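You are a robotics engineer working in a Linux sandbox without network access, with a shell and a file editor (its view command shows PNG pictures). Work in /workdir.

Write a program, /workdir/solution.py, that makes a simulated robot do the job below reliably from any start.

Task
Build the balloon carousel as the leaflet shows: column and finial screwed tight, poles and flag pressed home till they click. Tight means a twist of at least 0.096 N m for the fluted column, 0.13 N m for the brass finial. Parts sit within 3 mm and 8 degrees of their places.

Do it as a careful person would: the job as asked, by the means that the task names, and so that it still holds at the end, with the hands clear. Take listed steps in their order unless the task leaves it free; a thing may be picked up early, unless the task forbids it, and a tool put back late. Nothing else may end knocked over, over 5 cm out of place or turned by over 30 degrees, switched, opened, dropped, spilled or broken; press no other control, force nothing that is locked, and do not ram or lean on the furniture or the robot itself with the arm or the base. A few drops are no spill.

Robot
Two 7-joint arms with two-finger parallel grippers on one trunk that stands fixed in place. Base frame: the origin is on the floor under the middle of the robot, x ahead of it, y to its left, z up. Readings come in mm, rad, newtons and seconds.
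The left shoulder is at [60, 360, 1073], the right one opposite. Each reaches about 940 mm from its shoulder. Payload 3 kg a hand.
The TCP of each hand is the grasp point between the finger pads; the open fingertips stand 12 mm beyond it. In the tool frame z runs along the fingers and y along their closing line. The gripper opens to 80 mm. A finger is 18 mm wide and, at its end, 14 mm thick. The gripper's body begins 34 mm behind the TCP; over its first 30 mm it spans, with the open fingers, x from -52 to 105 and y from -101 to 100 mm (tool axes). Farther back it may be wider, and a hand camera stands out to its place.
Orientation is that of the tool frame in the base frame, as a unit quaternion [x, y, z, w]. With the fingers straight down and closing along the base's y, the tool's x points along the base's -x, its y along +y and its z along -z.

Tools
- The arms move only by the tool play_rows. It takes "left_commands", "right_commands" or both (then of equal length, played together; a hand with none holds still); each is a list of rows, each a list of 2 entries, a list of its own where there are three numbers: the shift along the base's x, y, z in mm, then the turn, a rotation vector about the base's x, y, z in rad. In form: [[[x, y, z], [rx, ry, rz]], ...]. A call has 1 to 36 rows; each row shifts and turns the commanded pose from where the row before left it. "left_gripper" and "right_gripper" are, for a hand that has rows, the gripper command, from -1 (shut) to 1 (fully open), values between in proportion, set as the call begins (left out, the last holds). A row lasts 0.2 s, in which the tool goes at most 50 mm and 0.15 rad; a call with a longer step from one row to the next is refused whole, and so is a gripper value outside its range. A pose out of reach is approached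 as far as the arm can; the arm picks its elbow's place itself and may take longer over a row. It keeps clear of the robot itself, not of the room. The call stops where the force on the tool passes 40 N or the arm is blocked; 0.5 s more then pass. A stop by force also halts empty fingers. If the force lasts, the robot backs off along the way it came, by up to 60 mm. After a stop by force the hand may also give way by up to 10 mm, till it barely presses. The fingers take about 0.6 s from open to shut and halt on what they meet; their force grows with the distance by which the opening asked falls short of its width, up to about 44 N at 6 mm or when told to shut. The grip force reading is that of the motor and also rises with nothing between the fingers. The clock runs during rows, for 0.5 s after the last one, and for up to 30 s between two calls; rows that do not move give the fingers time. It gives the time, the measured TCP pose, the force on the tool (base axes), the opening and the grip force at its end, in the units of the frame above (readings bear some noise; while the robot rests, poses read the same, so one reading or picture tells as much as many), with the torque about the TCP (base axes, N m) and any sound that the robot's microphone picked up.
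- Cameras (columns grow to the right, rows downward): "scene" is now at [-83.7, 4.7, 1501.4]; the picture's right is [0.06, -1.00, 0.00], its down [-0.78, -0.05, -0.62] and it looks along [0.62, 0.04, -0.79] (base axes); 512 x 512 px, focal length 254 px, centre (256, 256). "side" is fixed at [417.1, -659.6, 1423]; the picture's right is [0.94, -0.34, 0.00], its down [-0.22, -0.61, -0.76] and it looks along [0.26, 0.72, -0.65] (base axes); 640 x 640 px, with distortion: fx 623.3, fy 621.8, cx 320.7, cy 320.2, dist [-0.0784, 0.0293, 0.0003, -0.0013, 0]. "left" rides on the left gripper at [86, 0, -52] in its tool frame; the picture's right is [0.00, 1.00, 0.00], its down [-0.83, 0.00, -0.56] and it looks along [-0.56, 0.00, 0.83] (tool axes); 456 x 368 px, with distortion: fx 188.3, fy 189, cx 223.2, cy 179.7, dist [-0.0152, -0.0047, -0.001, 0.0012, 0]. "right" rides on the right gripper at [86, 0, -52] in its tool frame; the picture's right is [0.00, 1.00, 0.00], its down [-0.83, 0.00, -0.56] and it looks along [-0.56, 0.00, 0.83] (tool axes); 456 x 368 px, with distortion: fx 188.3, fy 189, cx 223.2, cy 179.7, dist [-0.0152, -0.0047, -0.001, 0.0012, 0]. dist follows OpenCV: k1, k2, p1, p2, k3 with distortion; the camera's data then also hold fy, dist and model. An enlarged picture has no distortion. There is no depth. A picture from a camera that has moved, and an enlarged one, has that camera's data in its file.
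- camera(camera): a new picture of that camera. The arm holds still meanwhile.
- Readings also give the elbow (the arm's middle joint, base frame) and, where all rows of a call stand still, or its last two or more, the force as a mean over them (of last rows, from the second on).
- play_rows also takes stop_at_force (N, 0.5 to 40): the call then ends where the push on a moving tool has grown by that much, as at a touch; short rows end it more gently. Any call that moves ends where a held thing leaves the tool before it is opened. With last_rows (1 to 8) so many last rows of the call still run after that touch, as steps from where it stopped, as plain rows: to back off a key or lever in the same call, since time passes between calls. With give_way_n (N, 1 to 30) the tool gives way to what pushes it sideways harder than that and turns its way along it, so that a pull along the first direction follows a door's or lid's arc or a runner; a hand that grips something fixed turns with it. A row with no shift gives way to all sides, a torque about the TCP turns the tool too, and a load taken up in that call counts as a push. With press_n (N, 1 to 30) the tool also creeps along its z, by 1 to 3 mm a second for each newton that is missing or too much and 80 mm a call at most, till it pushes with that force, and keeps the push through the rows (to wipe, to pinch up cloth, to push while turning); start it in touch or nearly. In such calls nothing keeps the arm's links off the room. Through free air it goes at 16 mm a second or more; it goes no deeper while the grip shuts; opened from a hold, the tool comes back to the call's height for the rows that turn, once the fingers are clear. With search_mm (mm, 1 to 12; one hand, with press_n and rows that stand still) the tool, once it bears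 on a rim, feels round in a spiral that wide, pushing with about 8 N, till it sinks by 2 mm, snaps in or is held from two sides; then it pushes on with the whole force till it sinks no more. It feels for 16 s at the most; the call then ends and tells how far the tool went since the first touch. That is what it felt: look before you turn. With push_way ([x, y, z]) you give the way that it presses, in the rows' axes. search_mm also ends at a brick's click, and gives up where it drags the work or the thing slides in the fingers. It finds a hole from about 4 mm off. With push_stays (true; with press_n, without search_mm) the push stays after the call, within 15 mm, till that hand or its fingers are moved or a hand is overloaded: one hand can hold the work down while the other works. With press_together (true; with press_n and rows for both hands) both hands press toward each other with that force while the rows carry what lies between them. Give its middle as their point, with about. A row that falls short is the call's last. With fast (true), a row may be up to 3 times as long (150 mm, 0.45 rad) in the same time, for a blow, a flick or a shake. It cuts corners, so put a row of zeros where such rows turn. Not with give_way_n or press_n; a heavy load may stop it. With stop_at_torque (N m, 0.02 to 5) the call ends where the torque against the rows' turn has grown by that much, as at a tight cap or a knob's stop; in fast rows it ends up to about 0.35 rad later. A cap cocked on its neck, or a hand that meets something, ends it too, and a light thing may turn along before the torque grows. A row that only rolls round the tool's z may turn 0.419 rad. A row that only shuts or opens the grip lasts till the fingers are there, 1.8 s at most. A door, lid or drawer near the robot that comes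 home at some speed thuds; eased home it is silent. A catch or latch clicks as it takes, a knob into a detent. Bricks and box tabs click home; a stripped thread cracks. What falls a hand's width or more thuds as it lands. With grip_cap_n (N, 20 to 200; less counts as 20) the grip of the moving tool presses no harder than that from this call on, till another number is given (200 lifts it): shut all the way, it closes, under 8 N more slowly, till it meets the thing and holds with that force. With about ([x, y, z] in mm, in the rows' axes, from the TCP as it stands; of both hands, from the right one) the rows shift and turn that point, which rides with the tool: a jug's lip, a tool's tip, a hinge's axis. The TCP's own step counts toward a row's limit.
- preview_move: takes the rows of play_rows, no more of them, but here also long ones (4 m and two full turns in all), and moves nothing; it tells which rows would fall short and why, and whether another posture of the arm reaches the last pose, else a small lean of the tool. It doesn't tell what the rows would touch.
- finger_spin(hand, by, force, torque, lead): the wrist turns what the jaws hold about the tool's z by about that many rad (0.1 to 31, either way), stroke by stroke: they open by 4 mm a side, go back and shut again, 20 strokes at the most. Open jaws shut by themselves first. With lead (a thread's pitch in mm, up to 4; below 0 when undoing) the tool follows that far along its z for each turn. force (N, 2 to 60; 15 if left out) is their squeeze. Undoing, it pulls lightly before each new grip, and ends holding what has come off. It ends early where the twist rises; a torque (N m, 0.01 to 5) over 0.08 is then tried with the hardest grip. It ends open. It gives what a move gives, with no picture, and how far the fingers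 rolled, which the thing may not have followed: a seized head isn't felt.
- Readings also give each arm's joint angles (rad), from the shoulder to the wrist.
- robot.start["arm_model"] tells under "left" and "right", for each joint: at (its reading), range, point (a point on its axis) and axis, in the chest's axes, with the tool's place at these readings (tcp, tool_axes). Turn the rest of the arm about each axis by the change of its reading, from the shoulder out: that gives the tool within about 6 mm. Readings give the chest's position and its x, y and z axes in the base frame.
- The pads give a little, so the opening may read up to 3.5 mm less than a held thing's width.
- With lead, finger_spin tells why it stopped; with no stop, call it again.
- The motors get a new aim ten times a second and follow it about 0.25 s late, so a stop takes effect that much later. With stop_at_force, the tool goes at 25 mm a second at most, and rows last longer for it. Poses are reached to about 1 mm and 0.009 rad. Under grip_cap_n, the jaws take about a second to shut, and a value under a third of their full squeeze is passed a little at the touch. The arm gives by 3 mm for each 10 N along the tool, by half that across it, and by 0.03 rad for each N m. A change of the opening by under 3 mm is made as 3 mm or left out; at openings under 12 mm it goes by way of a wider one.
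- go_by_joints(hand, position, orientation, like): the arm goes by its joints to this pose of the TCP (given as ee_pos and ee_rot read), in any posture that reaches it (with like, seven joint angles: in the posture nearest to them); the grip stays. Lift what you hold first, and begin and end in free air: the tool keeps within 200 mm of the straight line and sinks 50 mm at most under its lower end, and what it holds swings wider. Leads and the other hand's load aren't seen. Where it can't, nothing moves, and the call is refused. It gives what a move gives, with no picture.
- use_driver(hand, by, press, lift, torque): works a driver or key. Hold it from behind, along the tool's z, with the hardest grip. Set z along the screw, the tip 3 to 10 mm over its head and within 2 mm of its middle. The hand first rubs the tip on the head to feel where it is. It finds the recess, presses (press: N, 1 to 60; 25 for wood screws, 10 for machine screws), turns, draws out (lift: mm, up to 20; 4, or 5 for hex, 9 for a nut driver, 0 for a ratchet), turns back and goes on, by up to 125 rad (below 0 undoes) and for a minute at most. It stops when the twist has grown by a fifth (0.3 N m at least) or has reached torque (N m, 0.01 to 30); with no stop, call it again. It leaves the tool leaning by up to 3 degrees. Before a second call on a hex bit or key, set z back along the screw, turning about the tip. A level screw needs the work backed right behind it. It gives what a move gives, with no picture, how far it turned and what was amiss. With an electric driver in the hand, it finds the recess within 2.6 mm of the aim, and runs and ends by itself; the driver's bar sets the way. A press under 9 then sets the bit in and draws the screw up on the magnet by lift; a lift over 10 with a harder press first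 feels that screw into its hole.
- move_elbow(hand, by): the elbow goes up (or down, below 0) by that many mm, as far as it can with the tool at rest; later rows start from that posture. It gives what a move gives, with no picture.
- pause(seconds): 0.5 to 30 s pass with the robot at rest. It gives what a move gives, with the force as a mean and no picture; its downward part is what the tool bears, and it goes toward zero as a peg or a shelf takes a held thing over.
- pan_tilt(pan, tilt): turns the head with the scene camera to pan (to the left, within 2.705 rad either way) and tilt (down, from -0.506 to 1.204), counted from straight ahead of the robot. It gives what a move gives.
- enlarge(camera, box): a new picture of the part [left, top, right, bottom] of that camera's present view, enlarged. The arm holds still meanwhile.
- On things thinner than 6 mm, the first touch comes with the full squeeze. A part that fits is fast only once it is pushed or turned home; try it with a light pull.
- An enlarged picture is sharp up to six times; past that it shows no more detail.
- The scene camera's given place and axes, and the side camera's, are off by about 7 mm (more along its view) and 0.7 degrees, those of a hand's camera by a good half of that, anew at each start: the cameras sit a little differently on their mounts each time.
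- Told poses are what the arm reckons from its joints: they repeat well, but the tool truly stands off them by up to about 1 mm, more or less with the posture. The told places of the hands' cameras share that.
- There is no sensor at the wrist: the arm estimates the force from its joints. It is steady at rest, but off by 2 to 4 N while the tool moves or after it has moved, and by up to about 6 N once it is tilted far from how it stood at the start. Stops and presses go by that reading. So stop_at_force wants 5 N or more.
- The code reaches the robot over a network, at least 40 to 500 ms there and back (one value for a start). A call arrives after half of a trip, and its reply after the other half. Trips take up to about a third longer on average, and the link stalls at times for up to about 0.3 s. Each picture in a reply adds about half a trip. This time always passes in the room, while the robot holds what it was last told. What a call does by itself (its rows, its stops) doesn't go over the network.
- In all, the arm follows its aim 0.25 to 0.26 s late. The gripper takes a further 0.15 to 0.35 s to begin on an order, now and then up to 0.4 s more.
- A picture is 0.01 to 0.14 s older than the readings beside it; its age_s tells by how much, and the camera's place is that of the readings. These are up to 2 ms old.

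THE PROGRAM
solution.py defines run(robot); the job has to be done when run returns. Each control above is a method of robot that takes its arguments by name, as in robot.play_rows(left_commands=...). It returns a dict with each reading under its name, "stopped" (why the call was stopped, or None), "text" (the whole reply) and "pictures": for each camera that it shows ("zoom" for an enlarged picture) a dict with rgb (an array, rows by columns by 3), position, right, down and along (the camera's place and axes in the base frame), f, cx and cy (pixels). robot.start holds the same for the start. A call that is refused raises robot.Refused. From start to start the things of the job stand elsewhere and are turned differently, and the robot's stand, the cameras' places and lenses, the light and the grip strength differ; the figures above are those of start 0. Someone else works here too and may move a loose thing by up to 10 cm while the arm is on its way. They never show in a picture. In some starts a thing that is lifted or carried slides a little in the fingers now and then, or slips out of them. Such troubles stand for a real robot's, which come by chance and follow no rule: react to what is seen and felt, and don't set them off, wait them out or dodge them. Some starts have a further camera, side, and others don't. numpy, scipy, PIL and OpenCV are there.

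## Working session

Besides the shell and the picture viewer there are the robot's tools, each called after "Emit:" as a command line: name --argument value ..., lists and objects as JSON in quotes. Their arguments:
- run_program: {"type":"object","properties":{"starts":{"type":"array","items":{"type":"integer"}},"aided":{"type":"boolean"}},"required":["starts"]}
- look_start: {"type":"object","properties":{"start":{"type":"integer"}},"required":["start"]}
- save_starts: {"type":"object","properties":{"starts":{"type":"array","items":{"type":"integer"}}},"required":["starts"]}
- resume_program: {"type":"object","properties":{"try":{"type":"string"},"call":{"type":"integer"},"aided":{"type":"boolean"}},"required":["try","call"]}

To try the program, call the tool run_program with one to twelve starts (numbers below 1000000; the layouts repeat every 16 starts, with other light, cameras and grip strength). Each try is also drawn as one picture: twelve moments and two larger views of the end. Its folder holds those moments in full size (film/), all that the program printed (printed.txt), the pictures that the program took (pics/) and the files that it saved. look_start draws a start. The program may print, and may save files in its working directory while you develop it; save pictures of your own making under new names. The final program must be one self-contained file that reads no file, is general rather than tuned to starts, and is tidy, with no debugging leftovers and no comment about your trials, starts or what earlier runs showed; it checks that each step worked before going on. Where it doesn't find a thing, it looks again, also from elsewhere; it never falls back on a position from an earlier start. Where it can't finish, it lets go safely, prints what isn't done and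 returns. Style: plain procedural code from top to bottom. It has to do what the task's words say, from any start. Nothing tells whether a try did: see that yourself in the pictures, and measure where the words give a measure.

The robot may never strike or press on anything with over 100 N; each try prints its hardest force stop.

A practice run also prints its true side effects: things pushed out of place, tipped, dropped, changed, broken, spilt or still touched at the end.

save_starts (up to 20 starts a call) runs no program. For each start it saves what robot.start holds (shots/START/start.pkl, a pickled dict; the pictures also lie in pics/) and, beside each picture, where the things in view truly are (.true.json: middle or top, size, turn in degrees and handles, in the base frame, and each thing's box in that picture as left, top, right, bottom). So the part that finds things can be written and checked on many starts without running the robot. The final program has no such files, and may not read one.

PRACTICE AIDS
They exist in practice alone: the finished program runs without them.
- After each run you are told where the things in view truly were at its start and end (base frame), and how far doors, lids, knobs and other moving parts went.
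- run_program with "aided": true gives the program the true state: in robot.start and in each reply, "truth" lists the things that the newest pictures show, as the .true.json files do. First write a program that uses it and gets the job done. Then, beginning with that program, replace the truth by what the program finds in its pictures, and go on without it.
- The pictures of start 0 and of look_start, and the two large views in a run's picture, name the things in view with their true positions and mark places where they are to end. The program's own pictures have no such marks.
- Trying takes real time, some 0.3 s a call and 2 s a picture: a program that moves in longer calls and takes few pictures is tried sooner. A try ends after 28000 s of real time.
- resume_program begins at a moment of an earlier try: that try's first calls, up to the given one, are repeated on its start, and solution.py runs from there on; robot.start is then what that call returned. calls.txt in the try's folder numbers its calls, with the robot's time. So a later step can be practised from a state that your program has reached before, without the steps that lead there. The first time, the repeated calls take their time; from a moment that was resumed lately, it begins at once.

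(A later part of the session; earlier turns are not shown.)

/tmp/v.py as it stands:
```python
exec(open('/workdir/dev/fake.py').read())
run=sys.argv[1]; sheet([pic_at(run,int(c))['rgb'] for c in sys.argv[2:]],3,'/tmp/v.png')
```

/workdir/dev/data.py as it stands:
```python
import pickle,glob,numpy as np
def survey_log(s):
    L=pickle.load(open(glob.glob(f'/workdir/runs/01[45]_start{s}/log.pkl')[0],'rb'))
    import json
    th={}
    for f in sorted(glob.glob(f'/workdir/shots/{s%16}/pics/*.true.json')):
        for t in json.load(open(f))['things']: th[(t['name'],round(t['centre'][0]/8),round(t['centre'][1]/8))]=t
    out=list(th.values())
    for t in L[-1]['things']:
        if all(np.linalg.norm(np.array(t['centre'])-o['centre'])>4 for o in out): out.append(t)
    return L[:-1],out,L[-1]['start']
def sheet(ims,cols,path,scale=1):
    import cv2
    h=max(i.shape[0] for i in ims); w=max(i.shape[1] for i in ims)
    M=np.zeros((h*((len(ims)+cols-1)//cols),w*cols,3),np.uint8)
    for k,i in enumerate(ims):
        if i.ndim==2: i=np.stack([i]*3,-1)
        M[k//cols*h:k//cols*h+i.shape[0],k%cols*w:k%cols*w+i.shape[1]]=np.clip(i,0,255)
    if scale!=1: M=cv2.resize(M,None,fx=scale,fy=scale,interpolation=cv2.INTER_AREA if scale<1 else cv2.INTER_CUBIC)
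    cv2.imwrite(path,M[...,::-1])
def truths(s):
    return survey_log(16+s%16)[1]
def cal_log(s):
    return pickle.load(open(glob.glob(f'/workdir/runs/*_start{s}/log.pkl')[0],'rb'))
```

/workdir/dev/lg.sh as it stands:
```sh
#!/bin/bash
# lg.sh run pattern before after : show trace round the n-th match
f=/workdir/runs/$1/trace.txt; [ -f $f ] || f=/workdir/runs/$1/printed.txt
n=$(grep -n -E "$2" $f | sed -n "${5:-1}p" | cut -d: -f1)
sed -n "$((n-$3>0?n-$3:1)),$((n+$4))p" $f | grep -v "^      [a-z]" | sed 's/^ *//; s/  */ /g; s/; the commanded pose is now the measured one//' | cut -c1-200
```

View /tmp/v.png

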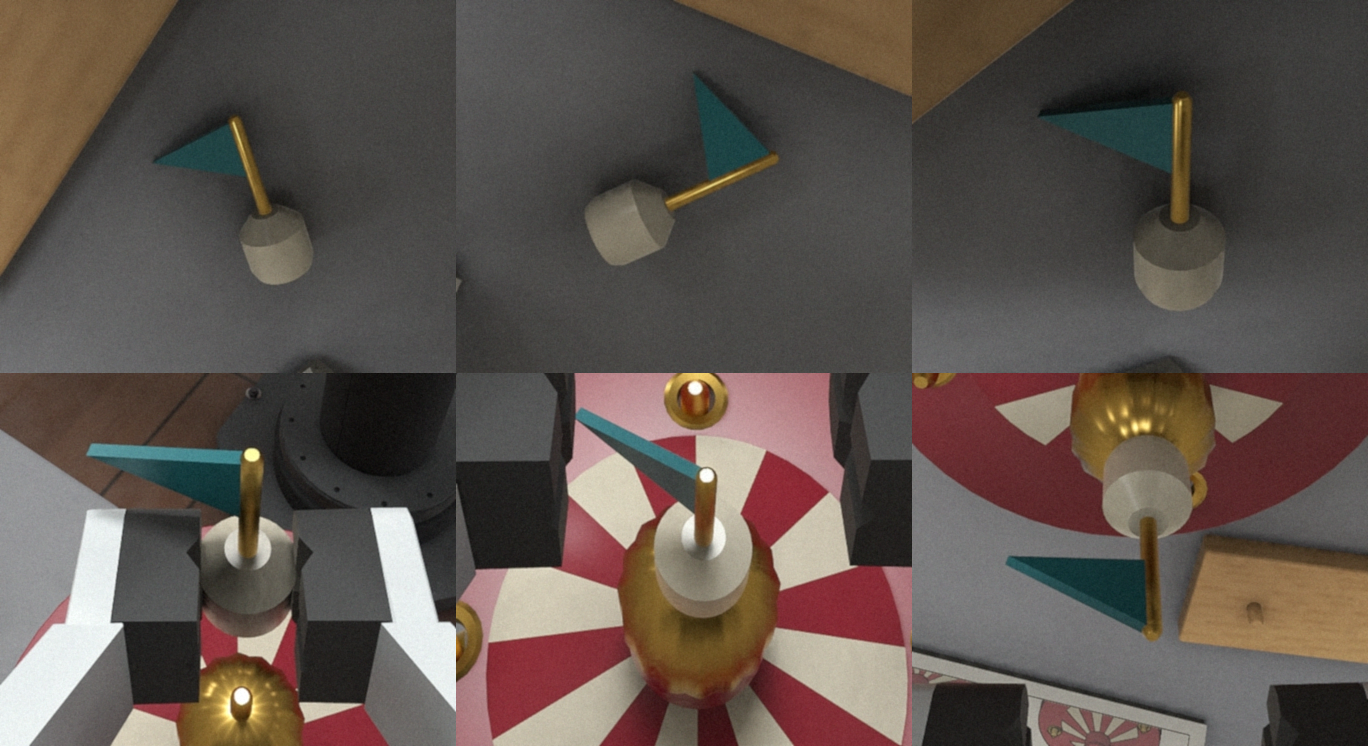

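```bash
cd /workdir && dev/lg.sh 027_start65 "pick_up canopy" 2 60 | grep -v -E " fit \[|base_turn"
```

```text
574 375 locate [1] canopy -> 0.70 <[686.1 260.7 719.4] h137 t0.0>
581 380 lower left 37.70 -> 1.00 z [686.1 259.8 759.9] F [-0.4, -0.4, 0.1] op 37.4 clicked False
582 381 pick_up canopy {..} -> True left w 22.4 slant 0 <[ 0. 0. 40.5] h28 t180.0>
587 384 carry {..} -> 2 
587 385 fit_load {..} 10 [1] -> (<[708.3 -6.1 916.7] h149 t0.6>,0.67) 
587 385 look_at_load -> None <[-0.7 0.2 40.6] h26 t179.8><[709.1 -6.8 916.5] h148 t0.8>
587 386 look_at_base left -> True <[707.2 -6.6 720.1] h-34 t0.0>
587 386 look_at_seat [ 0. 0. 134.] -> [707.18 -6.63 854.07] 
596 392 lower left 52.43 6 -> 11.63 z [706.8 -6.7 904.8] F [-0.9, 0.5, 0.8] op 21.9 clicked False
598 394 fit_load {..} 10 [1] -> (<[706.9 -6.1 917. ] h146 t0.1>,0.71) 
598 394 look_at_load -> None <[-1.3 0.2 40.7] h26 t179.3><[707.5 -6.6 917. ] h146 t0.1>
598 395 look_at_base left -> True <[707.2 -6.6 719.9] h-34 t0.0>
598 395 look_at_seat [ 0. 0. 134.] -> [707.19 -6.6 853.87] 
605 399 lower left 52.35 6 -> 12.05 z [706.3 -6.8 905.1] F [-1.1, 0.3, 1.6] op 21.9 clicked False
607 401 fit_load {..} 10 [1] -> (<[706. -5.7 917.3] h146 t0.2>,0.71) 
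607 401 look_at_load -> None <[-1.4 0.1 40.7] h26 t179.2><[707. -6.3 916.9] h146 t0.3>
607 402 look_at_base left -> True <[707. -6.5 720. ] h-34 t0.0>
607 402 look_at_seat [ 0. 0. 134.] -> [707.03 -6.49 854. ] 
616 408 lower left 52.60 6 -> 12.10 z [707.8 -5.8 905.3] F [-2.4, -0.6, 0.0] op 21.9 clicked False
618 410 fit_load {..} 10 [1] -> (<[707.4 -4.8 917.1] h146 t0.1>,0.71) 
618 410 look_at_load -> None <[-1.5 0.1 40.7] h26 t179.0><[708.1 -5.6 916.9] h146 t0.3>
618 411 look_at_base left -> True <[707.1 -6.6 719.8] h-34 t0.0>
618 411 look_at_seat [ 0. 0. 134.] -> [707.07 -6.57 853.8 ] 
625 417 lower left 53.30 6 -> 40.30 z [705.6 -5.3 933.3] F [-0.7, 1.1, 1.1] op 21.9 clicked False
626 419 fit_load {..} 10 [1] -> (<[705.4 -4.8 917. ] h147 t0.0>,0.71) 
626 419 look_at_load -> None <[-1.5 0.1 40.7] h26 t179.0><[706.2 -5. 916.8] h147 t0.2>
626 420 look_at_base left -> True <[707.2 -6.9 719.9] h-34 t0.0>
626 420 look_at_seat [ 0. 0. 134.] -> [707.15 -6.88 853.93] 
634 424 lower left 52.56 6 -> 11.96 z [706.1 -7.2 905.1] F [1.2, 0.4, 1.4] op 21.9 clicked False
635 426 fit_load {..} 10 [1] -> (<[705.2 -6.1 917.4] h146 t0.4>,0.72) 
635 426 look_at_load -> None <[-1.6 0.1 40.7] h26 t178.9><[706.2 -6.7 917.6] h146 t0.4>
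635 427 look_at_base left -> True <[707. -6.5 719.8] h-34 t0.0>
635 427 look_at_seat [ 0. 0. 134.] -> [707. -6.54 853.82] 
642 433 lower left 53.07 6 -> 40.17 z [705.6 -7.7 933.2] F [-1.9, 1.4, 1.3] op 21.9 clicked False
644 435 fit_load {..} 10 [1] -> (<[705.2 -6.9 916.7] h146 t0.4>,0.71) 
644 435 look_at_load -> None <[-1.6 0.1 40.7] h26 t178.9><[705.9 -7.4 916.5] h146 t0.3>
644 436 look_at_base left -> True <[707.1 -6.7 719.9] h-34 t0.0>
644 436 look_at_seat [ 0. 0. 134.] -> [707.14 -6.7 853.91] 
653 442 lower left 52.58 6 -> 11.98 z [708.1 -7.7 905.1] F [-0.6, 1.7, 0.5] op 21.9 clicked False
655 443 put_on canopy -> ! 
655 443 fit_part canopy -> ! 
>>>>>> Looking again: the canopy does not go in.
```

```bash
cd /workdir && dev/lg.sh 027_start66 "pick_up flag" 2 110 | grep -v -E " fit \[|base_turn|look_at_base"
```

```text
885 479 locate [2] flag -> 1.94 <[735.1 409.8 728.1] h-83 t100.3>
885 479 look_closely flag -> None 
885 479 pick_up flag {..} -> False {}
890 482 locate [1] flag -> 2.46 <[736.2 411.3 727. ] h-82 t101.0>
900 488 lower left 43.98 -> 5.58 z [724.4 409.4 734.2] F [2.0, -1.0, 0.4] op 26.9 clicked False
902 490 pick_up flag {..} [-0.8 -0.4 0. 0.4 0.8] -> True left w 14.7 slant 94 <[-6. -8.4 9.4] h-44 t87.0>
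906 492 carry {..} -> 0 
909 493 lower left 37.22 6 -> -0.08 z [636.4 248.2 734.2] F [3.3, 2.3, 3.0] op 14.7 clicked False
912 495 lay_down {..} -> None 
912 495 shift_aside flag -> True 
918 499 locate [2] flag -> 6.49 <[641.6 249.1 727.3] h-76 t102.3>
918 499 look_closely flag -> None 
925 503 locate [1] flag -> 1.27 <[641.3 249.8 727.1] h-76 t101.1>
934 509 lower left 43.31 -> 4.41 z [629.1 246.8 734.3] F [2.8, 1.5, 2.0] op 26.6 clicked False
937 511 pick_up flag {..} -> True left w 12.6 slant -55 <[ 2.7 0. 14.5] h82 t124.7>
944 514 carry {..} -> 6 
944 515 fit_load {..} 10 [1] -> (<[683.9 11.1 962.6] h-24 t3.3>,0.69) 
944 515 look_at_load -> None <[ 0.8 0.2 12.9] h84 t125.2><[683.5 10.1 962.3] h-23 t3.3>
944 517 look_at_tip left finial -> [679.1 9.66 920.49] 
944 517 look_at_seat [ 0. 0. 193.] -> [679.1 9.66 912.48] 
948 520 fit_load {..} 10 [1] -> (<[679.6 10.3 961.6] h-24 t1.1>,0.73) 
948 520 look_at_load -> None <[ 0.7 0.3 13. ] h85 t124.8><[679.1 9.6 961.2] h-24 t1.0>
948 522 look_at_tip left finial -> [678.97 9.69 920.51] 
948 522 look_at_seat [ 0. 0. 193.] -> [678.97 9.69 912.52] 
955 527 lower left 11.37 6 -> 6.87 z [686.2 17.4 927.9] F [2.4, -1.3, 0.3] op 12.2 clicked False
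957 529 fit_load {..} 10 [1] -> (<[679.5 9.8 960.8] h-24 t1.5>,0.76) 
957 529 look_at_load -> None <[ 0.1 0.2 13.2] h84 t124.6><[678.8 9.1 960.3] h-24 t1.7>
957 531 look_at_tip left finial -> [679.72 10.29 920.6 ] 
957 531 look_at_seat [ 0. 0. 193.] -> [679.72 10.29 912.74] 
965 537 lower left 10.97 6 -> 7.07 z [686.6 18.6 927.9] F [1.7, 0.7, -0.4] op 12.2 clicked False
967 539 fit_load {..} 10 [1] -> (<[679.9 11.3 961.2] h-24 t0.5>,0.74) 
967 539 look_at_load -> None <[ 0.1 0.1 13.2] h83 t124.8><[679.3 10.6 960.5] h-24 t0.5>
967 541 look_at_tip left finial -> [679.55 10.09 920.57] 
967 541 look_at_seat [ 0. 0. 193.] -> [679.55 10.09 912.56] 
972 544 lower left 11.92 6 -> 7.22 z [687.9 19.2 927.9] F [3.0, 0.2, 2.1] op 12.2 clicked False
974 546 fit_load {..} 10 [1] -> (<[681.3 11.4 960.9] h-24 t0.4>,0.75) 
974 546 look_at_load -> None <[ 0.1 0. 13.2] h83 t125.0><[680.7 10.6 960.5] h-24 t0.5>
974 548 look_at_tip left finial -> [679.8 10.35 920.48] 
974 548 look_at_seat [ 0. 0. 193.] -> [679.8 10.35 912.5 ] 
982 553 lower left 11.47 6 -> 7.07 z [686.2 20. 927.7] F [0.6, 0.6, 0.9] op 12.2 clicked False
984 555 fit_load {..} 10 [1] -> (<[679.7 12.4 960.7] h-24 t0.1>,0.76) 
984 555 look_at_load -> None <[ 0.1 -0. 13.2] h83 t125.1><[679.2 11.9 960.3] h-24 t0.2>
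984 557 look_at_tip left finial -> [679.6 10.23 920.44] 
984 557 look_at_seat [ 0. 0. 193.] -> [679.6 10.23 912.51] 
992 563 lower left 10.85 6 -> 7.35 z [684.8 18.3 928. ] F [3.2, -0.2, 0.6] op 12.2 clicked False
994 565 fit_load {..} 10 [1] -> (<[678.5 11.4 960.1] h-24 t0.2>,0.75) 
994 565 look_at_load -> None <[ 0.1 -0. 13.1] h83 t125.2><[678. 10.6 960. ] h-24 t0.3>
994 567 look_at_tip left finial -> [679.71 10.43 920.28] 
994 567 look_at_seat [ 0. 0. 193.] -> [679.71 10.43 912.43] 
1000 570 lower left 12.02 6 -> 5.72 z [685.3 16.3 926.3] F [0.6, -0.4, 1.5] op 12.2 clicked False
1001 572 fit_load {..} 10 [1] -> (<[679.8 9.6 961. ] h-24 t0.4>,0.74) 
1001 572 look_at_load -> None <[ 0.2 -0.1 13.1] h82 t125.2><[679.3 8.9 960.6] h-24 t0.3>
1001 574 look_at_tip left finial -> [679.62 10.26 920.44] 
1001 574 look_at_seat [ 0. 0. 193.] -> [679.62 10.26 912.5 ] 
1007 577 lower left 11.49 6 -> 7.19 z [688. 17.7 927.9] F [1.9, 1.3, 1.6] op 12.2 clicked False
1009 578 put_on flag -> ! 
1009 578 fit_part flag -> ! 
>>>>>> Looking again: the flag does not go in.
1013 581 back_off -> None 
1028 595 find_base [8] -> None 
1028 595 take_stock 1 -> None 
```

```bash
cd /workdir && python3 dev/calls.py 027_start65 384 443 canopy | grep -v enlarge | awk '!(/striped/&&$0==p){print} /striped/{p=$0}' | cut -c1-150 | head -50; dev/lg.sh 027_start65 "canopy does not go in" 0 200 | grep -E "lower|>>>|pick_up|put_on|inspect|look_at_load|put_back" | head -40; python3 /tmp/v.py 027_start65 385 386 394 395 401 402
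```

```text
384 play_ l 3x [ -0.2   0.4 -75. ] [-0.   -0.01  0.  ] {} -> [707.9, -6.8, 957.1] F [-0.4, 0.8, -0.5] Tz -0.18 op 21.9 
         striped canopy [709.0, -7.0, 936.0] 18.0 1
         striped canopy [709.0, -7.0, 936.0] 18.0 0
387 play_ l 2x [ -1.4   0.  -11.4] [ 0.    0.01 -0.04] {} -> [707.0, -6.1, 945.2] F [-0.6, 0.4, -0.5] Tz -0.08 op 21.9 
         striped canopy [708.0, -6.0, 924.0] 15.0 1
388 play_ l 1x [-0.3 -0.8  0.5] [0. 0. 0.] {} -> [706.1, -8.0, 945.4] F [0.1, 0.7, -0.7] Tz -0.06 op 21.9 
         striped canopy [707.0, -8.0, 924.0] 15.0 1
389 play_ l 1x [0.6 1.1 0.3] [0. 0. 0.] {} -> [707.2, -7.0, 946.5] F [-0.2, 0.3, -0.6] Tz -0.24 op 21.9 
         striped canopy [708.0, -7.0, 925.0] 15.0 0
390 play_ l 1x [-0.6  0.1 -0.8] [0. 0. 0.] {} -> [706.3, -7.0, 945.6] F [-0.3, 0.4, 0.2] Tz -0.06 op 21.9 
         striped canopy [707.0, -7.0, 924.0] 15.0 0
391 play_ l 15x [  0.    0.  -52.4] [0. 0. 0.] {'stop_at_force': 6} -> [707.0, -6.7, 905.0] F [-1.1, 0.6, 0.5] Tz -0.02 op 21.9 stopped in row 14 (lef
         striped canopy [708.0, -7.0, 884.0] 15.0 0
392 play_ l 4x [  0.    0.  -11.8] [0. 0. 0.] {'stop_at_force': 7} -> [706.8, -6.7, 904.8] F [-0.9, 0.5, 0.8] Tz -0.08 op 21.9 stopped in row 3 (left 
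         striped canopy [708.0, -7.0, 884.0] 15.0 1
393 play_ l 6x [ 0.   0.  52.9] [0. 0. 0.] {} -> [706.6, -6.8, 957.7] F [-0.5, -0.2, -2.1] Tz -0.12 op 21.9 
         striped canopy [707.0, -7.0, 937.0] 15.0 0
         striped canopy [707.0, -7.0, 936.0] 15.0 0
         striped canopy [707.0, -7.0, 937.0] 15.0 0
396 play_ l 2x [ -0.2   0.  -12.1] [-0.  0.  0.] {} -> [706.3, -6.4, 945.0] F [-0.3, -0.7, 0.0] Tz -0.04 op 21.9 
         striped canopy [707.0, -7.0, 924.0] 15.0 0
397 play_ l 1x [ 0.  -0.4  0.6] [0. 0. 0.] {} -> [706.3, -6.5, 945.4] F [-0.1, -1.1, -0.1] Tz -0.01 op 21.9 
398 play_ l 15x [  0.    0.  -52.3] [0. 0. 0.] {'stop_at_force': 6} -> [706.2, -6.8, 905.1] F [-1.1, 0.5, 1.3] Tz 0.09 op 21.9 stopped in row 14 (left
         striped canopy [707.0, -7.0, 884.0] 15.0 0
399 play_ l 4x [  0.   0. -12.] [0. 0. 0.] {'stop_at_force': 7} -> [706.3, -6.8, 905.1] F [-1.1, 0.3, 1.6] Tz 0.09 op 21.9 stopped in row 3 (left hand
400 play_ l 6x [ 0.   0.  52.4] [0. 0. 0.] {} -> [705.9, -6.4, 957.6] F [-1.5, 1.6, -1.6] Tz -0.17 op 21.9 
         striped canopy [707.0, -7.0, 937.0] 15.0 0
         striped canopy [707.0, -7.0, 936.0] 15.0 0
403 play_ l 2x [  1.6   0.7 -11.9] [-0.    0.01  0.  ] {} -> [707.9, -6.6, 945.9] F [-3.3, 1.7, -0.6] Tz -0.09 op 21.9 
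         striped canopy [709.0, -7.0, 925.0] 15.0 0
404 play_ l 1x [-0.6  1.  -0.2] [0. 0. 0.] {} -> [707.7, -4.7, 945.0] F [-2.4, 1.8, -0.4] Tz -0.14 op 21.9 
         striped canopy [708.0, -5.0, 924.0] 15.0 0
405 play_ l 1x [-0.4 -1.   0.7] [0. 0. 0.] {} -> [706.8, -6.2, 946.0] F [-2.7, 1.9, -0.4] Tz -0.08 op 21.9 
         striped canopy [707.0, -6.0, 925.0] 15.0 0
406 play_ l 1x [ 0.4  0.5 -0.3] [0. 0. 0.] {} -> [706.9, -6.1, 945.8] F [-2.8, 1.9, -0.4] Tz -0.09 op 21.9 
407 play_ l 16x [  0.    0.  -52.6] [0. 0. 0.] {'stop_at_force': 6} -> [707.8, -5.8, 905.3] F [-2.5, -0.5, 0.3] Tz -0.05 op 21.9 stopped in row 15 (le
         striped canopy [708.0, -6.0, 884.0] 15.0 0
408 play_ l 4x [  0.    0.  -12.1] [0. 0. 0.] {'stop_at_force': 7} -> [707.8, -5.8, 905.3] F [-2.4, -0.6, 0.0] Tz 0.0 op 21.9 stopped in row 3 (left h
409 play_ l 6x [ 0.   0.  52.4] [0. 0. 0.] {} -> [707.2, -5.5, 957.6] F [-2.1, 0.7, -1.8] Tz -0.15 op 21.9 
         striped canopy [708.0, -6.0, 936.0] 15.0 0
         striped canopy [708.0, -6.0, 937.0] 15.0 0
         striped canopy [708.0, -6.0, 936.0] 15.0 0
412 play_ l 2x [ -1.4   0.4 -12.1] [0. 0. 0.] {} -> [706.1, -5.4, 944.7] F [-1.2, 0.7, -0.1] Tz 0.03 op 21.9 
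         striped canopy [707.0, -6.0, 923.0] 16.0 0
413 play_ l 1x [-0.4  0.4  0.8] [0. 0. 0.] {} -> [705.1, -4.4, 945.9] F [-1.7, -0.1, -0.6] Tz 0.02 op 21.9 
         striped canopy [706.0, -5.0, 925.0] 16.0 0
414 play_ l 1x [ 0.6 -0.6 -0.4] [0. 0. 0.] {} -> [706.3, -5.3, 945.3] F [-1.7, 0.2, -0.6] Tz -0.09 op 21.9 
         striped canopy [707.0, -6.0, 924.0] 16.0 0
415 play_ l 1x [-0.6  0.3  0.2] [0. 0. 0.] {} -> [705.4, -5.3, 946.3] F [-1.0, 0.8, -1.3] Tz -0.15 op 21.9 
         striped canopy [706.0, -6.0, 925.0] 16.0 0
>>>>>> Looking again: the canopy does not go in.
682 464 look_at_load -> None <[-1.6 0.1 40.7] h26 t178.7><[708.1 -6.6 917.1] h146 t0.0>
691 471 lower left 52.49 6 -> 11.39 z [706.9 -7.5 904.6] F [-0.6, 0.1, 0.9] op 21.9 clicked False
693 473 look_at_load -> None <[-1.3 0.4 40.6] h26 t179.1><[706.7 -5.8 917.1] h145 t0.6>
699 477 lower left 52.80 6 -> 12.20 z [706.7 -7.4 905.1] F [-0.5, 2.0, 0.6] op 21.9 clicked False
702 479 look_at_load -> None <[-1.1 0.4 40.6] h26 t179.4><[707.3 -8.1 916.6] h147 t0.0>
711 486 lower left 53.10 6 -> 12.00 z [707.3 -6.3 905.1] F [-1.0, 1.5, 1.9] op 21.9 clicked False
713 488 look_at_load -> None <[-1.3 0.3 40.6] h26 t179.1><[708.2 -5.7 917. ] h146 t0.3>
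718 492 lower left 52.18 6 -> 40.18 z [706.5 -5.4 933.1] F [-0.3, 0.6, 1.5] op 21.9 clicked False
719 494 look_at_load -> None <[-1.3 0.3 40.6] h26 t179.1><[706.5 -5.1 916.8] h146 t0.2>
724 498 lower left 51.89 6 -> 40.19 z [705.4 -7. 933.1] F [1.1, 1.0, 1.4] op 21.9 clicked False
725 500 look_at_load -> None <[-1.3 0.3 40.6] h26 t179.1><[705.8 -6.7 916.5] h146 t0.4>
734 507 lower left 52.78 6 -> 11.88 z [706.3 -7.7 904.8] F [-0.4, 1.3, 1.1] op 21.9 clicked False
736 509 look_at_load -> None <[-1. 0.5 40.5] h26 t179.4><[706. -7. 917.3] h146 t0.3>
745 516 lower left 52.11 6 -> 11.61 z [707.9 -8.1 904.5] F [-0.7, 0.7, 0.4] op 21.9 clicked False
746 517 put_on canopy -> ! 
>>>>>> Looking again: the canopy does not go in.
757 524 lower left 25.13 6 -> 0.93 z [685.2 261.2 760.5] F [-0.1, 2.4, 0.3] op 21.9 clicked False
760 526 put_back -> None 
803 564 lower left 37.56 -> 0.16 z [685.5 261.5 759.1] F [0.2, 0.6, 1.3] op 37.1 clicked False
804 565 pick_up canopy {..} -> True left w 21.9 slant 0 <[ 0. 0. 39.7] h70 t180.0>
810 569 look_at_load -> None <[-1. 0.3 39.4] h67 t179.6><[709. -7.6 917.6] h58 t0.5>
819 576 lower left 52.98 6 -> 1.38 z [706.4 -5.8 893.1] F [-1.7, 1.1, 6.1] op 21.9 clicked False
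822 578 put_on canopy -> None 
822 580 inspect left canopy -> None <[ 0. 0. 134.] h90 t0.0>
834 589 lower left 48.55 -> -0.45 z [688.5 103.2 734.6] F [0.6, 0.8, 0.0] op 36.9 clicked False
835 590 pick_up finial {..} -> True left w 23.6 slant -11 <[ 3.2 -0. 14.2] h92 t168.5>
841 595 look_at_load -> None <[ 2.3 0.2 14.5] h92 t166.1><[706.3 -7.6 917. ] h-5 t2.3>
845 602 look_at_load -> None <[ 1.1 0.3 15.1] h92 t169.0><[708.2 -7.3 916.1] h-5 t2.6>
849 609 look_at_load -> None <[ 0. 0.3 15.4] h92 t173.5><[708. -6.9 917.3] h-5 t4.5>
855 616 lower left 14.64 6 -> 9.94 z [707.1 -5. 915.5] F [0.5, 0.6, 0.2] op 23.6 clicked False
856 618 look_at_load -> None <[-0.3 0.2 15.4] h92 t176.0><[707.2 -6.8 916.4] h-5 t2.5>
861 625 look_at_load -> None <[ 1. 0.3 15.1] h92 t169.7><[708.4 -4.8 916.9] h-5 t6.0>
862 629 look_at_load -> None <[ 1. 0.2 15.1] h92 t169.6><[707.8 -6.5 917.3] h-5 t0.5>
867 634 lower left 13.72 6 -> 6.62 z [707.9 -6.7 912. ] F [0.8, -0.4, 0.6] op 23.6 clicked False
870 636 put_on finial -> None 
870 638 inspect left finial -> None <[ 0. 0. 178.1] h30 t0.0>
880 648 lower left 40.50 -> -0.90 z [707.4 -5.6 912.2] F [-0.8, 1.0, 1.7] op 37.6 clicked False
```

View /tmp/v.png

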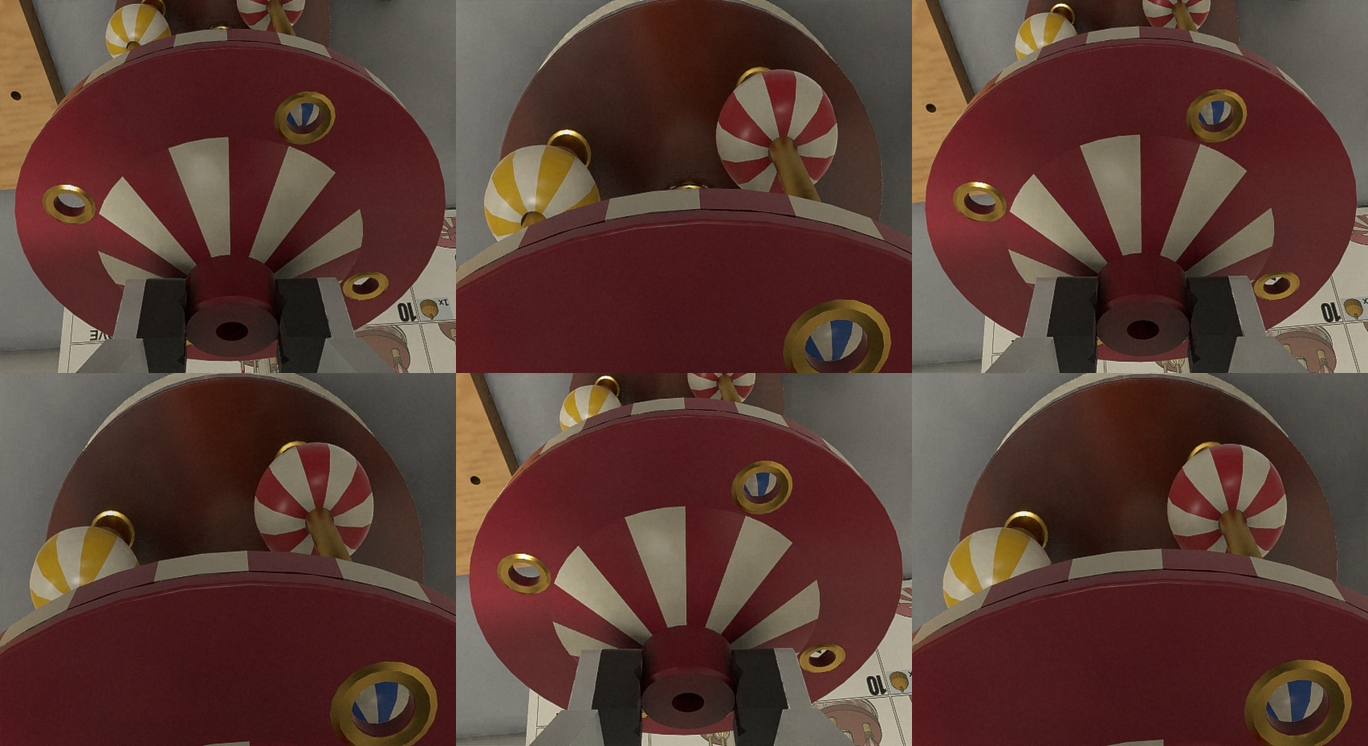

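```bash
cd /workdir && python3 dev/calls.py 027_start65 385 386 canopy base pole| cut -c1-150;python3 dev/calls.py 027_start65 399 399 canopy base pole| cut -c1-150; python3 dev/calls.py 027_start65 569 580 canopy base pole | awk '!s[$0]++' | cut -c1-150; dev/lg.sh 027_start65 "pick_up canopy" 0 8 2; grep -E "look_at_base" runs/027_start65/trace.txt | awk '{print $2,$(NF-1)}' | tr '\n' ' '; cat dev/vt.py | head -40
```

```text
385 enlarge left look_at_load
         carousel base [708.0, -7.0, 747.0] 11.0 0
         striped canopy [709.0, -7.0, 936.0] 18.0 0
         brass pole [682.0, -46.0, 812.0] -14.0 0
         brass pole [746.0, -33.0, 812.0] -111.0 0
         brass pole [734.0, 31.0, 812.0] -49.0 0
         brass pole [670.0, 18.0, 812.0] 21.0 0
386 enlarge left look_at_base
         carousel base [708.0, -7.0, 747.0] 11.0 0
         striped canopy [709.0, -7.0, 936.0] 18.0 0
         brass pole [682.0, -46.0, 812.0] -14.0 0
         brass pole [746.0, -33.0, 812.0] -111.0 0
         brass pole [734.0, 31.0, 812.0] -49.0 0
         brass pole [670.0, 18.0, 812.0] 21.0 0
399 play_ l 4x [  0.   0. -12.] [0. 0. 0.] {'stop_at_force': 7} -> [706.3, -6.8, 905.1] F [-1.1, 0.3, 1.6] Tz 0.09 op 21.9 stopped in row 3 (left hand
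         carousel base [708.0, -7.0, 747.0] 11.0 0
         striped canopy [707.0, -7.0, 884.0] 15.0 0
         brass pole [682.0, -46.0, 812.0] -14.0 0
         brass pole [746.0, -33.0, 812.0] -111.0 0
         brass pole [734.0, 31.0, 812.0] -49.0 0
         brass pole [670.0, 18.0, 812.0] 21.0 0
569 enlarge left look_at_load
         carousel base [708.0, -7.0, 747.0] 11.0 0
         striped canopy [709.0, -8.0, 936.0] 13.0 0
         brass pole [682.0, -46.0, 812.0] -14.0 0
         brass pole [746.0, -33.0, 812.0] -111.0 0
         brass pole [734.0, 31.0, 812.0] -49.0 0
         brass pole [670.0, 18.0, 812.0] 21.0 0
570 enlarge left look_at_base
571 play_ l 2x [ -1.8   0.9 -12.8] [ 0.01  0.   -0.05] {} -> [706.7, -5.4, 943.5] F [-1.8, 0.5, -0.5] Tz -0.02 op 21.9 
         striped canopy [707.0, -7.0, 923.0] 10.0 0
572 play_ l 1x [-0.5 -0.4  0.7] [0. 0. 0.] {} -> [705.5, -5.6, 944.2] F [-1.6, 0.5, -0.9] Tz -0.11 op 21.9 
         striped canopy [706.0, -7.0, 924.0] 11.0 0
573 play_ l 1x [ 0.7 -0.2  0. ] [0. 0. 0.] {} -> [706.8, -6.4, 943.9] F [-1.4, 1.1, -0.6] Tz -0.07 op 21.9 
         striped canopy [707.0, -8.0, 924.0] 11.0 0
574 play_ l 1x [-0.6  0.6  0.3] [0. 0. 0.] {} -> [705.6, -5.5, 944.7] F [-0.9, 0.8, -1.7] Tz -0.12 op 21.9 
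575 play_ l 16x [  0.   0. -53.] [0. 0. 0.] {'stop_at_force': 6} -> [706.2, -5.7, 893.1] F [0.8, 0.4, 3.2] Tz -0.03 op 21.9 
         striped canopy [707.0, -7.0, 873.0] 11.0 0
576 play_ l 1x [ 0.   0.  -1.4] [0. 0. 0.] {'stop_at_force': 7} -> [706.4, -5.8, 893.1] F [-1.7, 1.1, 6.1] Tz -0.05 op 21.9 
577 play_ l 1x [0. 0. 0.] [0. 0. 0.] {'left_gripper': -0.08} -> [706.3, -5.7, 893.1] F [-1.2, 0.3, 0.6] Tz -0.05 op 36.9 
578 play_ l 6x [ 0.  0. 52.] [0. 0. 0.] {} -> [706.0, -5.8, 942.3] F [-1.4, 1.6, 0.1] Tz -0.22 op 36.9 
579 enlarge left look_at_base
580 enlarge left gauge
804 565 pick_up canopy {..} -> True left w 21.9 slant 0 <[ 0. 0. 39.7] h70 t180.0>
810 568 carry {..} -> 1 
810 569 fit_load {..} 10 [1] -> (<[708.4 -6.3 917.1] h58 t0.3>,0.68) 
810 569 look_at_load -> None <[-1. 0.3 39.4] h67 t179.6><[709. -7.6 917.6] h58 t0.5>
810 570 base_turn [1] 0.60 -> 0.02 
810 570 fit [1] base <[706.9 -6.3 720. ] h-34 t0.0> [1] [6] riders=[4] -> (<[707. -6.5 719.8] h-35 t0.1>,0.78) 
810 570 look_at_base left -> True <[707. -6.5 719.8] h-35 t0.0>
810 570 look_at_seat [ 0. 0. 134.] -> [707.02 -6.45 853.84] 
819 576 lower left 52.98 6 -> 1.38 z [706.4 -5.8 893.1] F [-1.7, 1.1, 6.1] op 21.9 clicked False
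68 h-30 107 h-30 113 h-30 123 h-30 127 h-30 157 h-34 173 h-34 184 h-34 200 h-34 211 h-34 227 h-34 236 h-34 253 h-34 263 h-34 281 h-34 290 h-34 308 h-34 316 h-34 332 h-34 341 h-34 358 h-34 367 h-34 386 h-34 395 h-34 402 h-34 411 h-34 420 h-34 427 h-34 436 h-34 465 h-34 474 h-34 480 h-34 489 h-34 495 h-34 501 h-34 510 h-34 570 h-35 579 h-35 596 h-35 603 h-35 610 h-35 619 h-35 626 h-35 630 h-35 637 h-35 641 h-35 682 h-39 706 h-37 715 h-38 721 h-38 735 h-39 740 h-39 753 h-39 757 h-39 773 h-39 import sys,pickle,time; sys.path.insert(0,'/workdir/dev')
from data import *
import glob
for f in sorted(glob.glob('/workdir/src/[a-y]_*.py')): exec(compile(open(f).read(),f,'exec'))
np.set_printoptions(suppress=True,linewidth=200,precision=2)
if 'ground' not in globals():
    def ground(p): return np.full(len(p),720.)
state.update(offset={h:np.zeros(6) for h in HANDS},white={h:np.array([135.,135,135]) for h in HANDS},table=720.)
def draw(view,items,scale=2,skip=()):
    im=cv2.resize(view['rgb'],None,fx=scale,fy=scale,interpolation=cv2.INTER_CUBIC).copy()
    for it in items:
        kind,pose=it[:2]
        P,u,n,k=seen_edges(view,kind,pose,skip or tuple(it[2:]))
        for x,y in (u+.5)*scale-.5: cv2.circle(im,(int(round(x)),int(round(y))),0 if scale<1.4 else 1,(0,255,255),-1)
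    return im
def logview(run,name):
    for e in pickle.load(open(f'/workdir/runs/{run}/log.pkl','rb')):
        if e['name']==name:
            v=make_view(e['hand'],e['pic'],e['read'][e['hand']+'_opening']); v['read']=e['read']; return v
def toolpose(r,h): return np.array(r[h+'_ee_pos']),Rotation.from_quat(r[h+'_ee_rot']).as_matrix()
TN={'base':'carousel base','canopy':'striped canopy','column':'fluted column','pole':'brass pole','balloon':'little balloon','finial':'brass finial','flag':'little flag'}
def err(T,name,pose):
    k=kind_of(name); c=pose[0]+pose[1][:,2]*length_of(k)/2
    if k=='flag': c=c+pose[1][:,0]*6.5
    t=min([t for t in T if t['name']==TN[k]],key=lambda t:np.linalg.norm(t['centre']-c))
    return c-t['centre'],t
```

```bash
cd /workdir && python3 dev/calls.py 027_start66 514 571 flag finial | grep -v enlarge | awk '!(/brass/&&$0==p){print} /brass/{p=$0}' | grep -B1 -A2 -E "stop_at_force': 7|brass" | cut -c1-150 | head -50; dev/lg.sh 027_start66 "flag does not go in" 0 200 | grep -E "lower|>>>|pick_up|put_on|inspect|look_at_load|put_back|look_at_tip" | head -40; python3 /tmp/v.py 027_start66 515 517 520 522 529 531
```

```text
514 go_by l  {} -> [689.6, 18.1, 970.3] F [2.2, -0.7, 0.2] Tz -0.1 op 12.2 
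         brass finial [679.0, 10.0, 906.0] 44.0 0
         little flag [690.0, 11.0, 981.0] -16.0 4
         little flag [690.0, 11.0, 981.0] -16.0 4
--
         little flag [687.0, 9.0, 939.0] -17.0 1
527 play_ l 2x [ 0.  0. -7.] [0. 0. 0.] {'stop_at_force': 7} -> [686.2, 17.4, 927.9] F [2.4, -1.3, 0.3] Tz -0.15 op 12.2 stopped in row 2 (left hand):
         little flag [687.0, 9.0, 939.0] -17.0 2
528 play_ l 5x [ 0.   0.  40.6] [0. 0. 0.] {} -> [685.7, 17.3, 968.0] F [2.4, 1.4, 1.0] Tz -0.18 op 12.2 
--
         little flag [688.0, 11.0, 939.0] -17.0 1
537 play_ l 3x [ 0.   0.  -7.1] [0. 0. 0.] {'stop_at_force': 7} -> [686.6, 18.6, 927.9] F [1.7, 0.7, -0.4] Tz -0.03 op 12.2 stopped in row 3 (left han
         little flag [688.0, 11.0, 939.0] -17.0 1
538 play_ l 5x [ 0.   0.  40.4] [0. 0. 0.] {} -> [686.2, 18.9, 968.1] F [3.2, 0.4, 1.4] Tz -0.26 op 12.2 
--
         little flag [689.0, 11.0, 939.0] -17.0 1
544 play_ l 3x [ 0.   0.  -7.2] [0. 0. 0.] {'stop_at_force': 7} -> [687.9, 19.2, 927.9] F [3.0, 0.2, 2.1] Tz -0.14 op 12.2 stopped in row 3 (left hand
         little flag [689.0, 11.0, 939.0] -17.0 1
545 play_ l 5x [ 0.   0.  40.3] [0. 0. 0.] {} -> [687.6, 18.8, 968.1] F [2.9, 0.4, 1.3] Tz -0.31 op 12.2 
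--
         little flag [687.0, 12.0, 939.0] -17.0 0
553 play_ l 3x [ 0.   0.  -7.1] [0. 0. 0.] {'stop_at_force': 7} -> [686.2, 20.0, 927.7] F [0.6, 0.6, 0.9] Tz 0.15 op 12.2 stopped in row 3 (left hand)
         little flag [687.0, 12.0, 939.0] -17.0 0
554 play_ l 5x [ 0.   0.  40.4] [0. 0. 0.] {} -> [686.1, 20.2, 967.9] F [1.9, 0.6, 0.8] Tz -0.04 op 12.2 
--
         little flag [686.0, 10.0, 939.0] -17.0 0
563 play_ l 3x [ 0.   0.  -7.4] [0. 0. 0.] {'stop_at_force': 7} -> [684.8, 18.3, 928.0] F [3.2, -0.2, 0.6] Tz -0.11 op 12.2 stopped in row 3 (left han
         little flag [686.0, 10.0, 939.0] -17.0 0
564 play_ l 5x [ 0.   0.  40.1] [0. 0. 0.] {} -> [684.8, 18.8, 967.7] F [3.4, 0.0, 1.1] Tz -0.16 op 12.2 
--
         little flag [687.0, 9.0, 938.0] -17.0 0
570 play_ l 2x [ 0.   0.  -6.6] [0. 0. 0.] {'stop_at_force': 7} -> [685.3, 16.3, 926.3] F [0.6, -0.4, 1.5] Tz -0.07 op 12.2 stopped in row 2 (left han
         little flag [686.0, 8.0, 937.0] -17.0 0
571 play_ l 5x [ 0.   0.  41.8] [0. 0. 0.] {} -> [686.0, 17.0, 968.3] F [2.4, -0.5, 0.1] Tz -0.17 op 12.2 
>>>>>> Looking again: the flag does not go in.
1037 599 look_at_load -> None <[ 0.3 -0.1 13. ] h82 t125.3><[679.9 8.7 961.4] h-24 t0.1>
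1037 601 look_at_tip left finial -> [679.23 9.65 920.2 ] 
1043 605 lower left 11.33 6 -> 7.63 z [686.1 17.6 928.2] F [1.5, -0.1, 1.1] op 12.2 clicked False
1045 607 look_at_load -> None <[ 0.2 -0.1 13.1] h82 t125.3><[678.9 9.4 960.4] h-24 t0.2>
1045 609 look_at_tip left finial -> [679.53 10.13 920.46] 
1050 612 lower left 11.61 6 -> 7.31 z [686.9 17.9 928.1] F [1.4, 1.0, 1.6] op 12.2 clicked False
1052 614 look_at_load -> None <[ 0.2 -0.1 13.1] h82 t125.3><[680.9 10. 959.8] h-24 t0.2>
1052 616 look_at_tip left finial -> [679.53 10.06 920.51] 
1061 622 lower left 11.02 6 -> 7.22 z [687.4 18.8 928. ] F [3.5, 0.8, 2.0] op 12.2 clicked False
1062 624 look_at_load -> None <[ 0.1 -0.1 13.2] h82 t125.3><[680.4 10.7 960.7] h-24 t0.2>
1062 626 look_at_tip left finial -> [678.95 9.36 920.21] 
1071 632 lower left 12.24 6 -> 7.34 z [685.2 19.8 927.9] F [1.6, 0.7, 1.4] op 12.2 clicked False
1073 634 look_at_load -> None <[ 0.2 -0.1 13.1] h82 t125.4><[678.3 11. 959.8] h-24 t0.4>
1073 636 look_at_tip left finial -> [679.6 10.29 920.42] 
1078 639 lower left 11.24 6 -> 7.24 z [684.7 18.5 927.9] F [2.7, 0.9, 1.0] op 12.2 clicked False
1080 641 look_at_load -> None <[ 0.5 -0.1 12.9] h82 t125.7><[678.5 10.3 960.5] h-24 t0.5>
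1080 643 look_at_tip left finial -> [679.58 10.09 920.3 ] 
1089 649 lower left 11.24 6 -> 5.44 z [684.9 16.3 926.1] F [2.9, -0.6, 1.7] op 12.2 clicked False
1092 651 put_on flag -> None 
1092 653 inspect left flag -> None <[ 0. 0. 194.4] h96 t0.0>
1100 660 look_at_tip left flag -> [681.97 10.28 947.55] 
1105 662 lower left 47.50 -> -0.10 z [682. 10.3 925.4] F [2.4, -0.6, 1.4] op 27.3 clicked False
1114 670 inspect left flag -> None <[ 0. 0. 193.4] h45 t0.0>
1118 676 look_at_tip left flag -> [681.06 9.63 947.72] 
1125 680 lower left 47.50 -> -0.50 z [681.2 9.9 926. ] F [0.8, -1.6, 1.6] op 26.6 clicked False
1140 692 inspect left flag -> None <[ 0. 0. 193.] h51 t0.0>
>>>>>> The carousel is built.
>>>>>> real 1572 cpu 77
```

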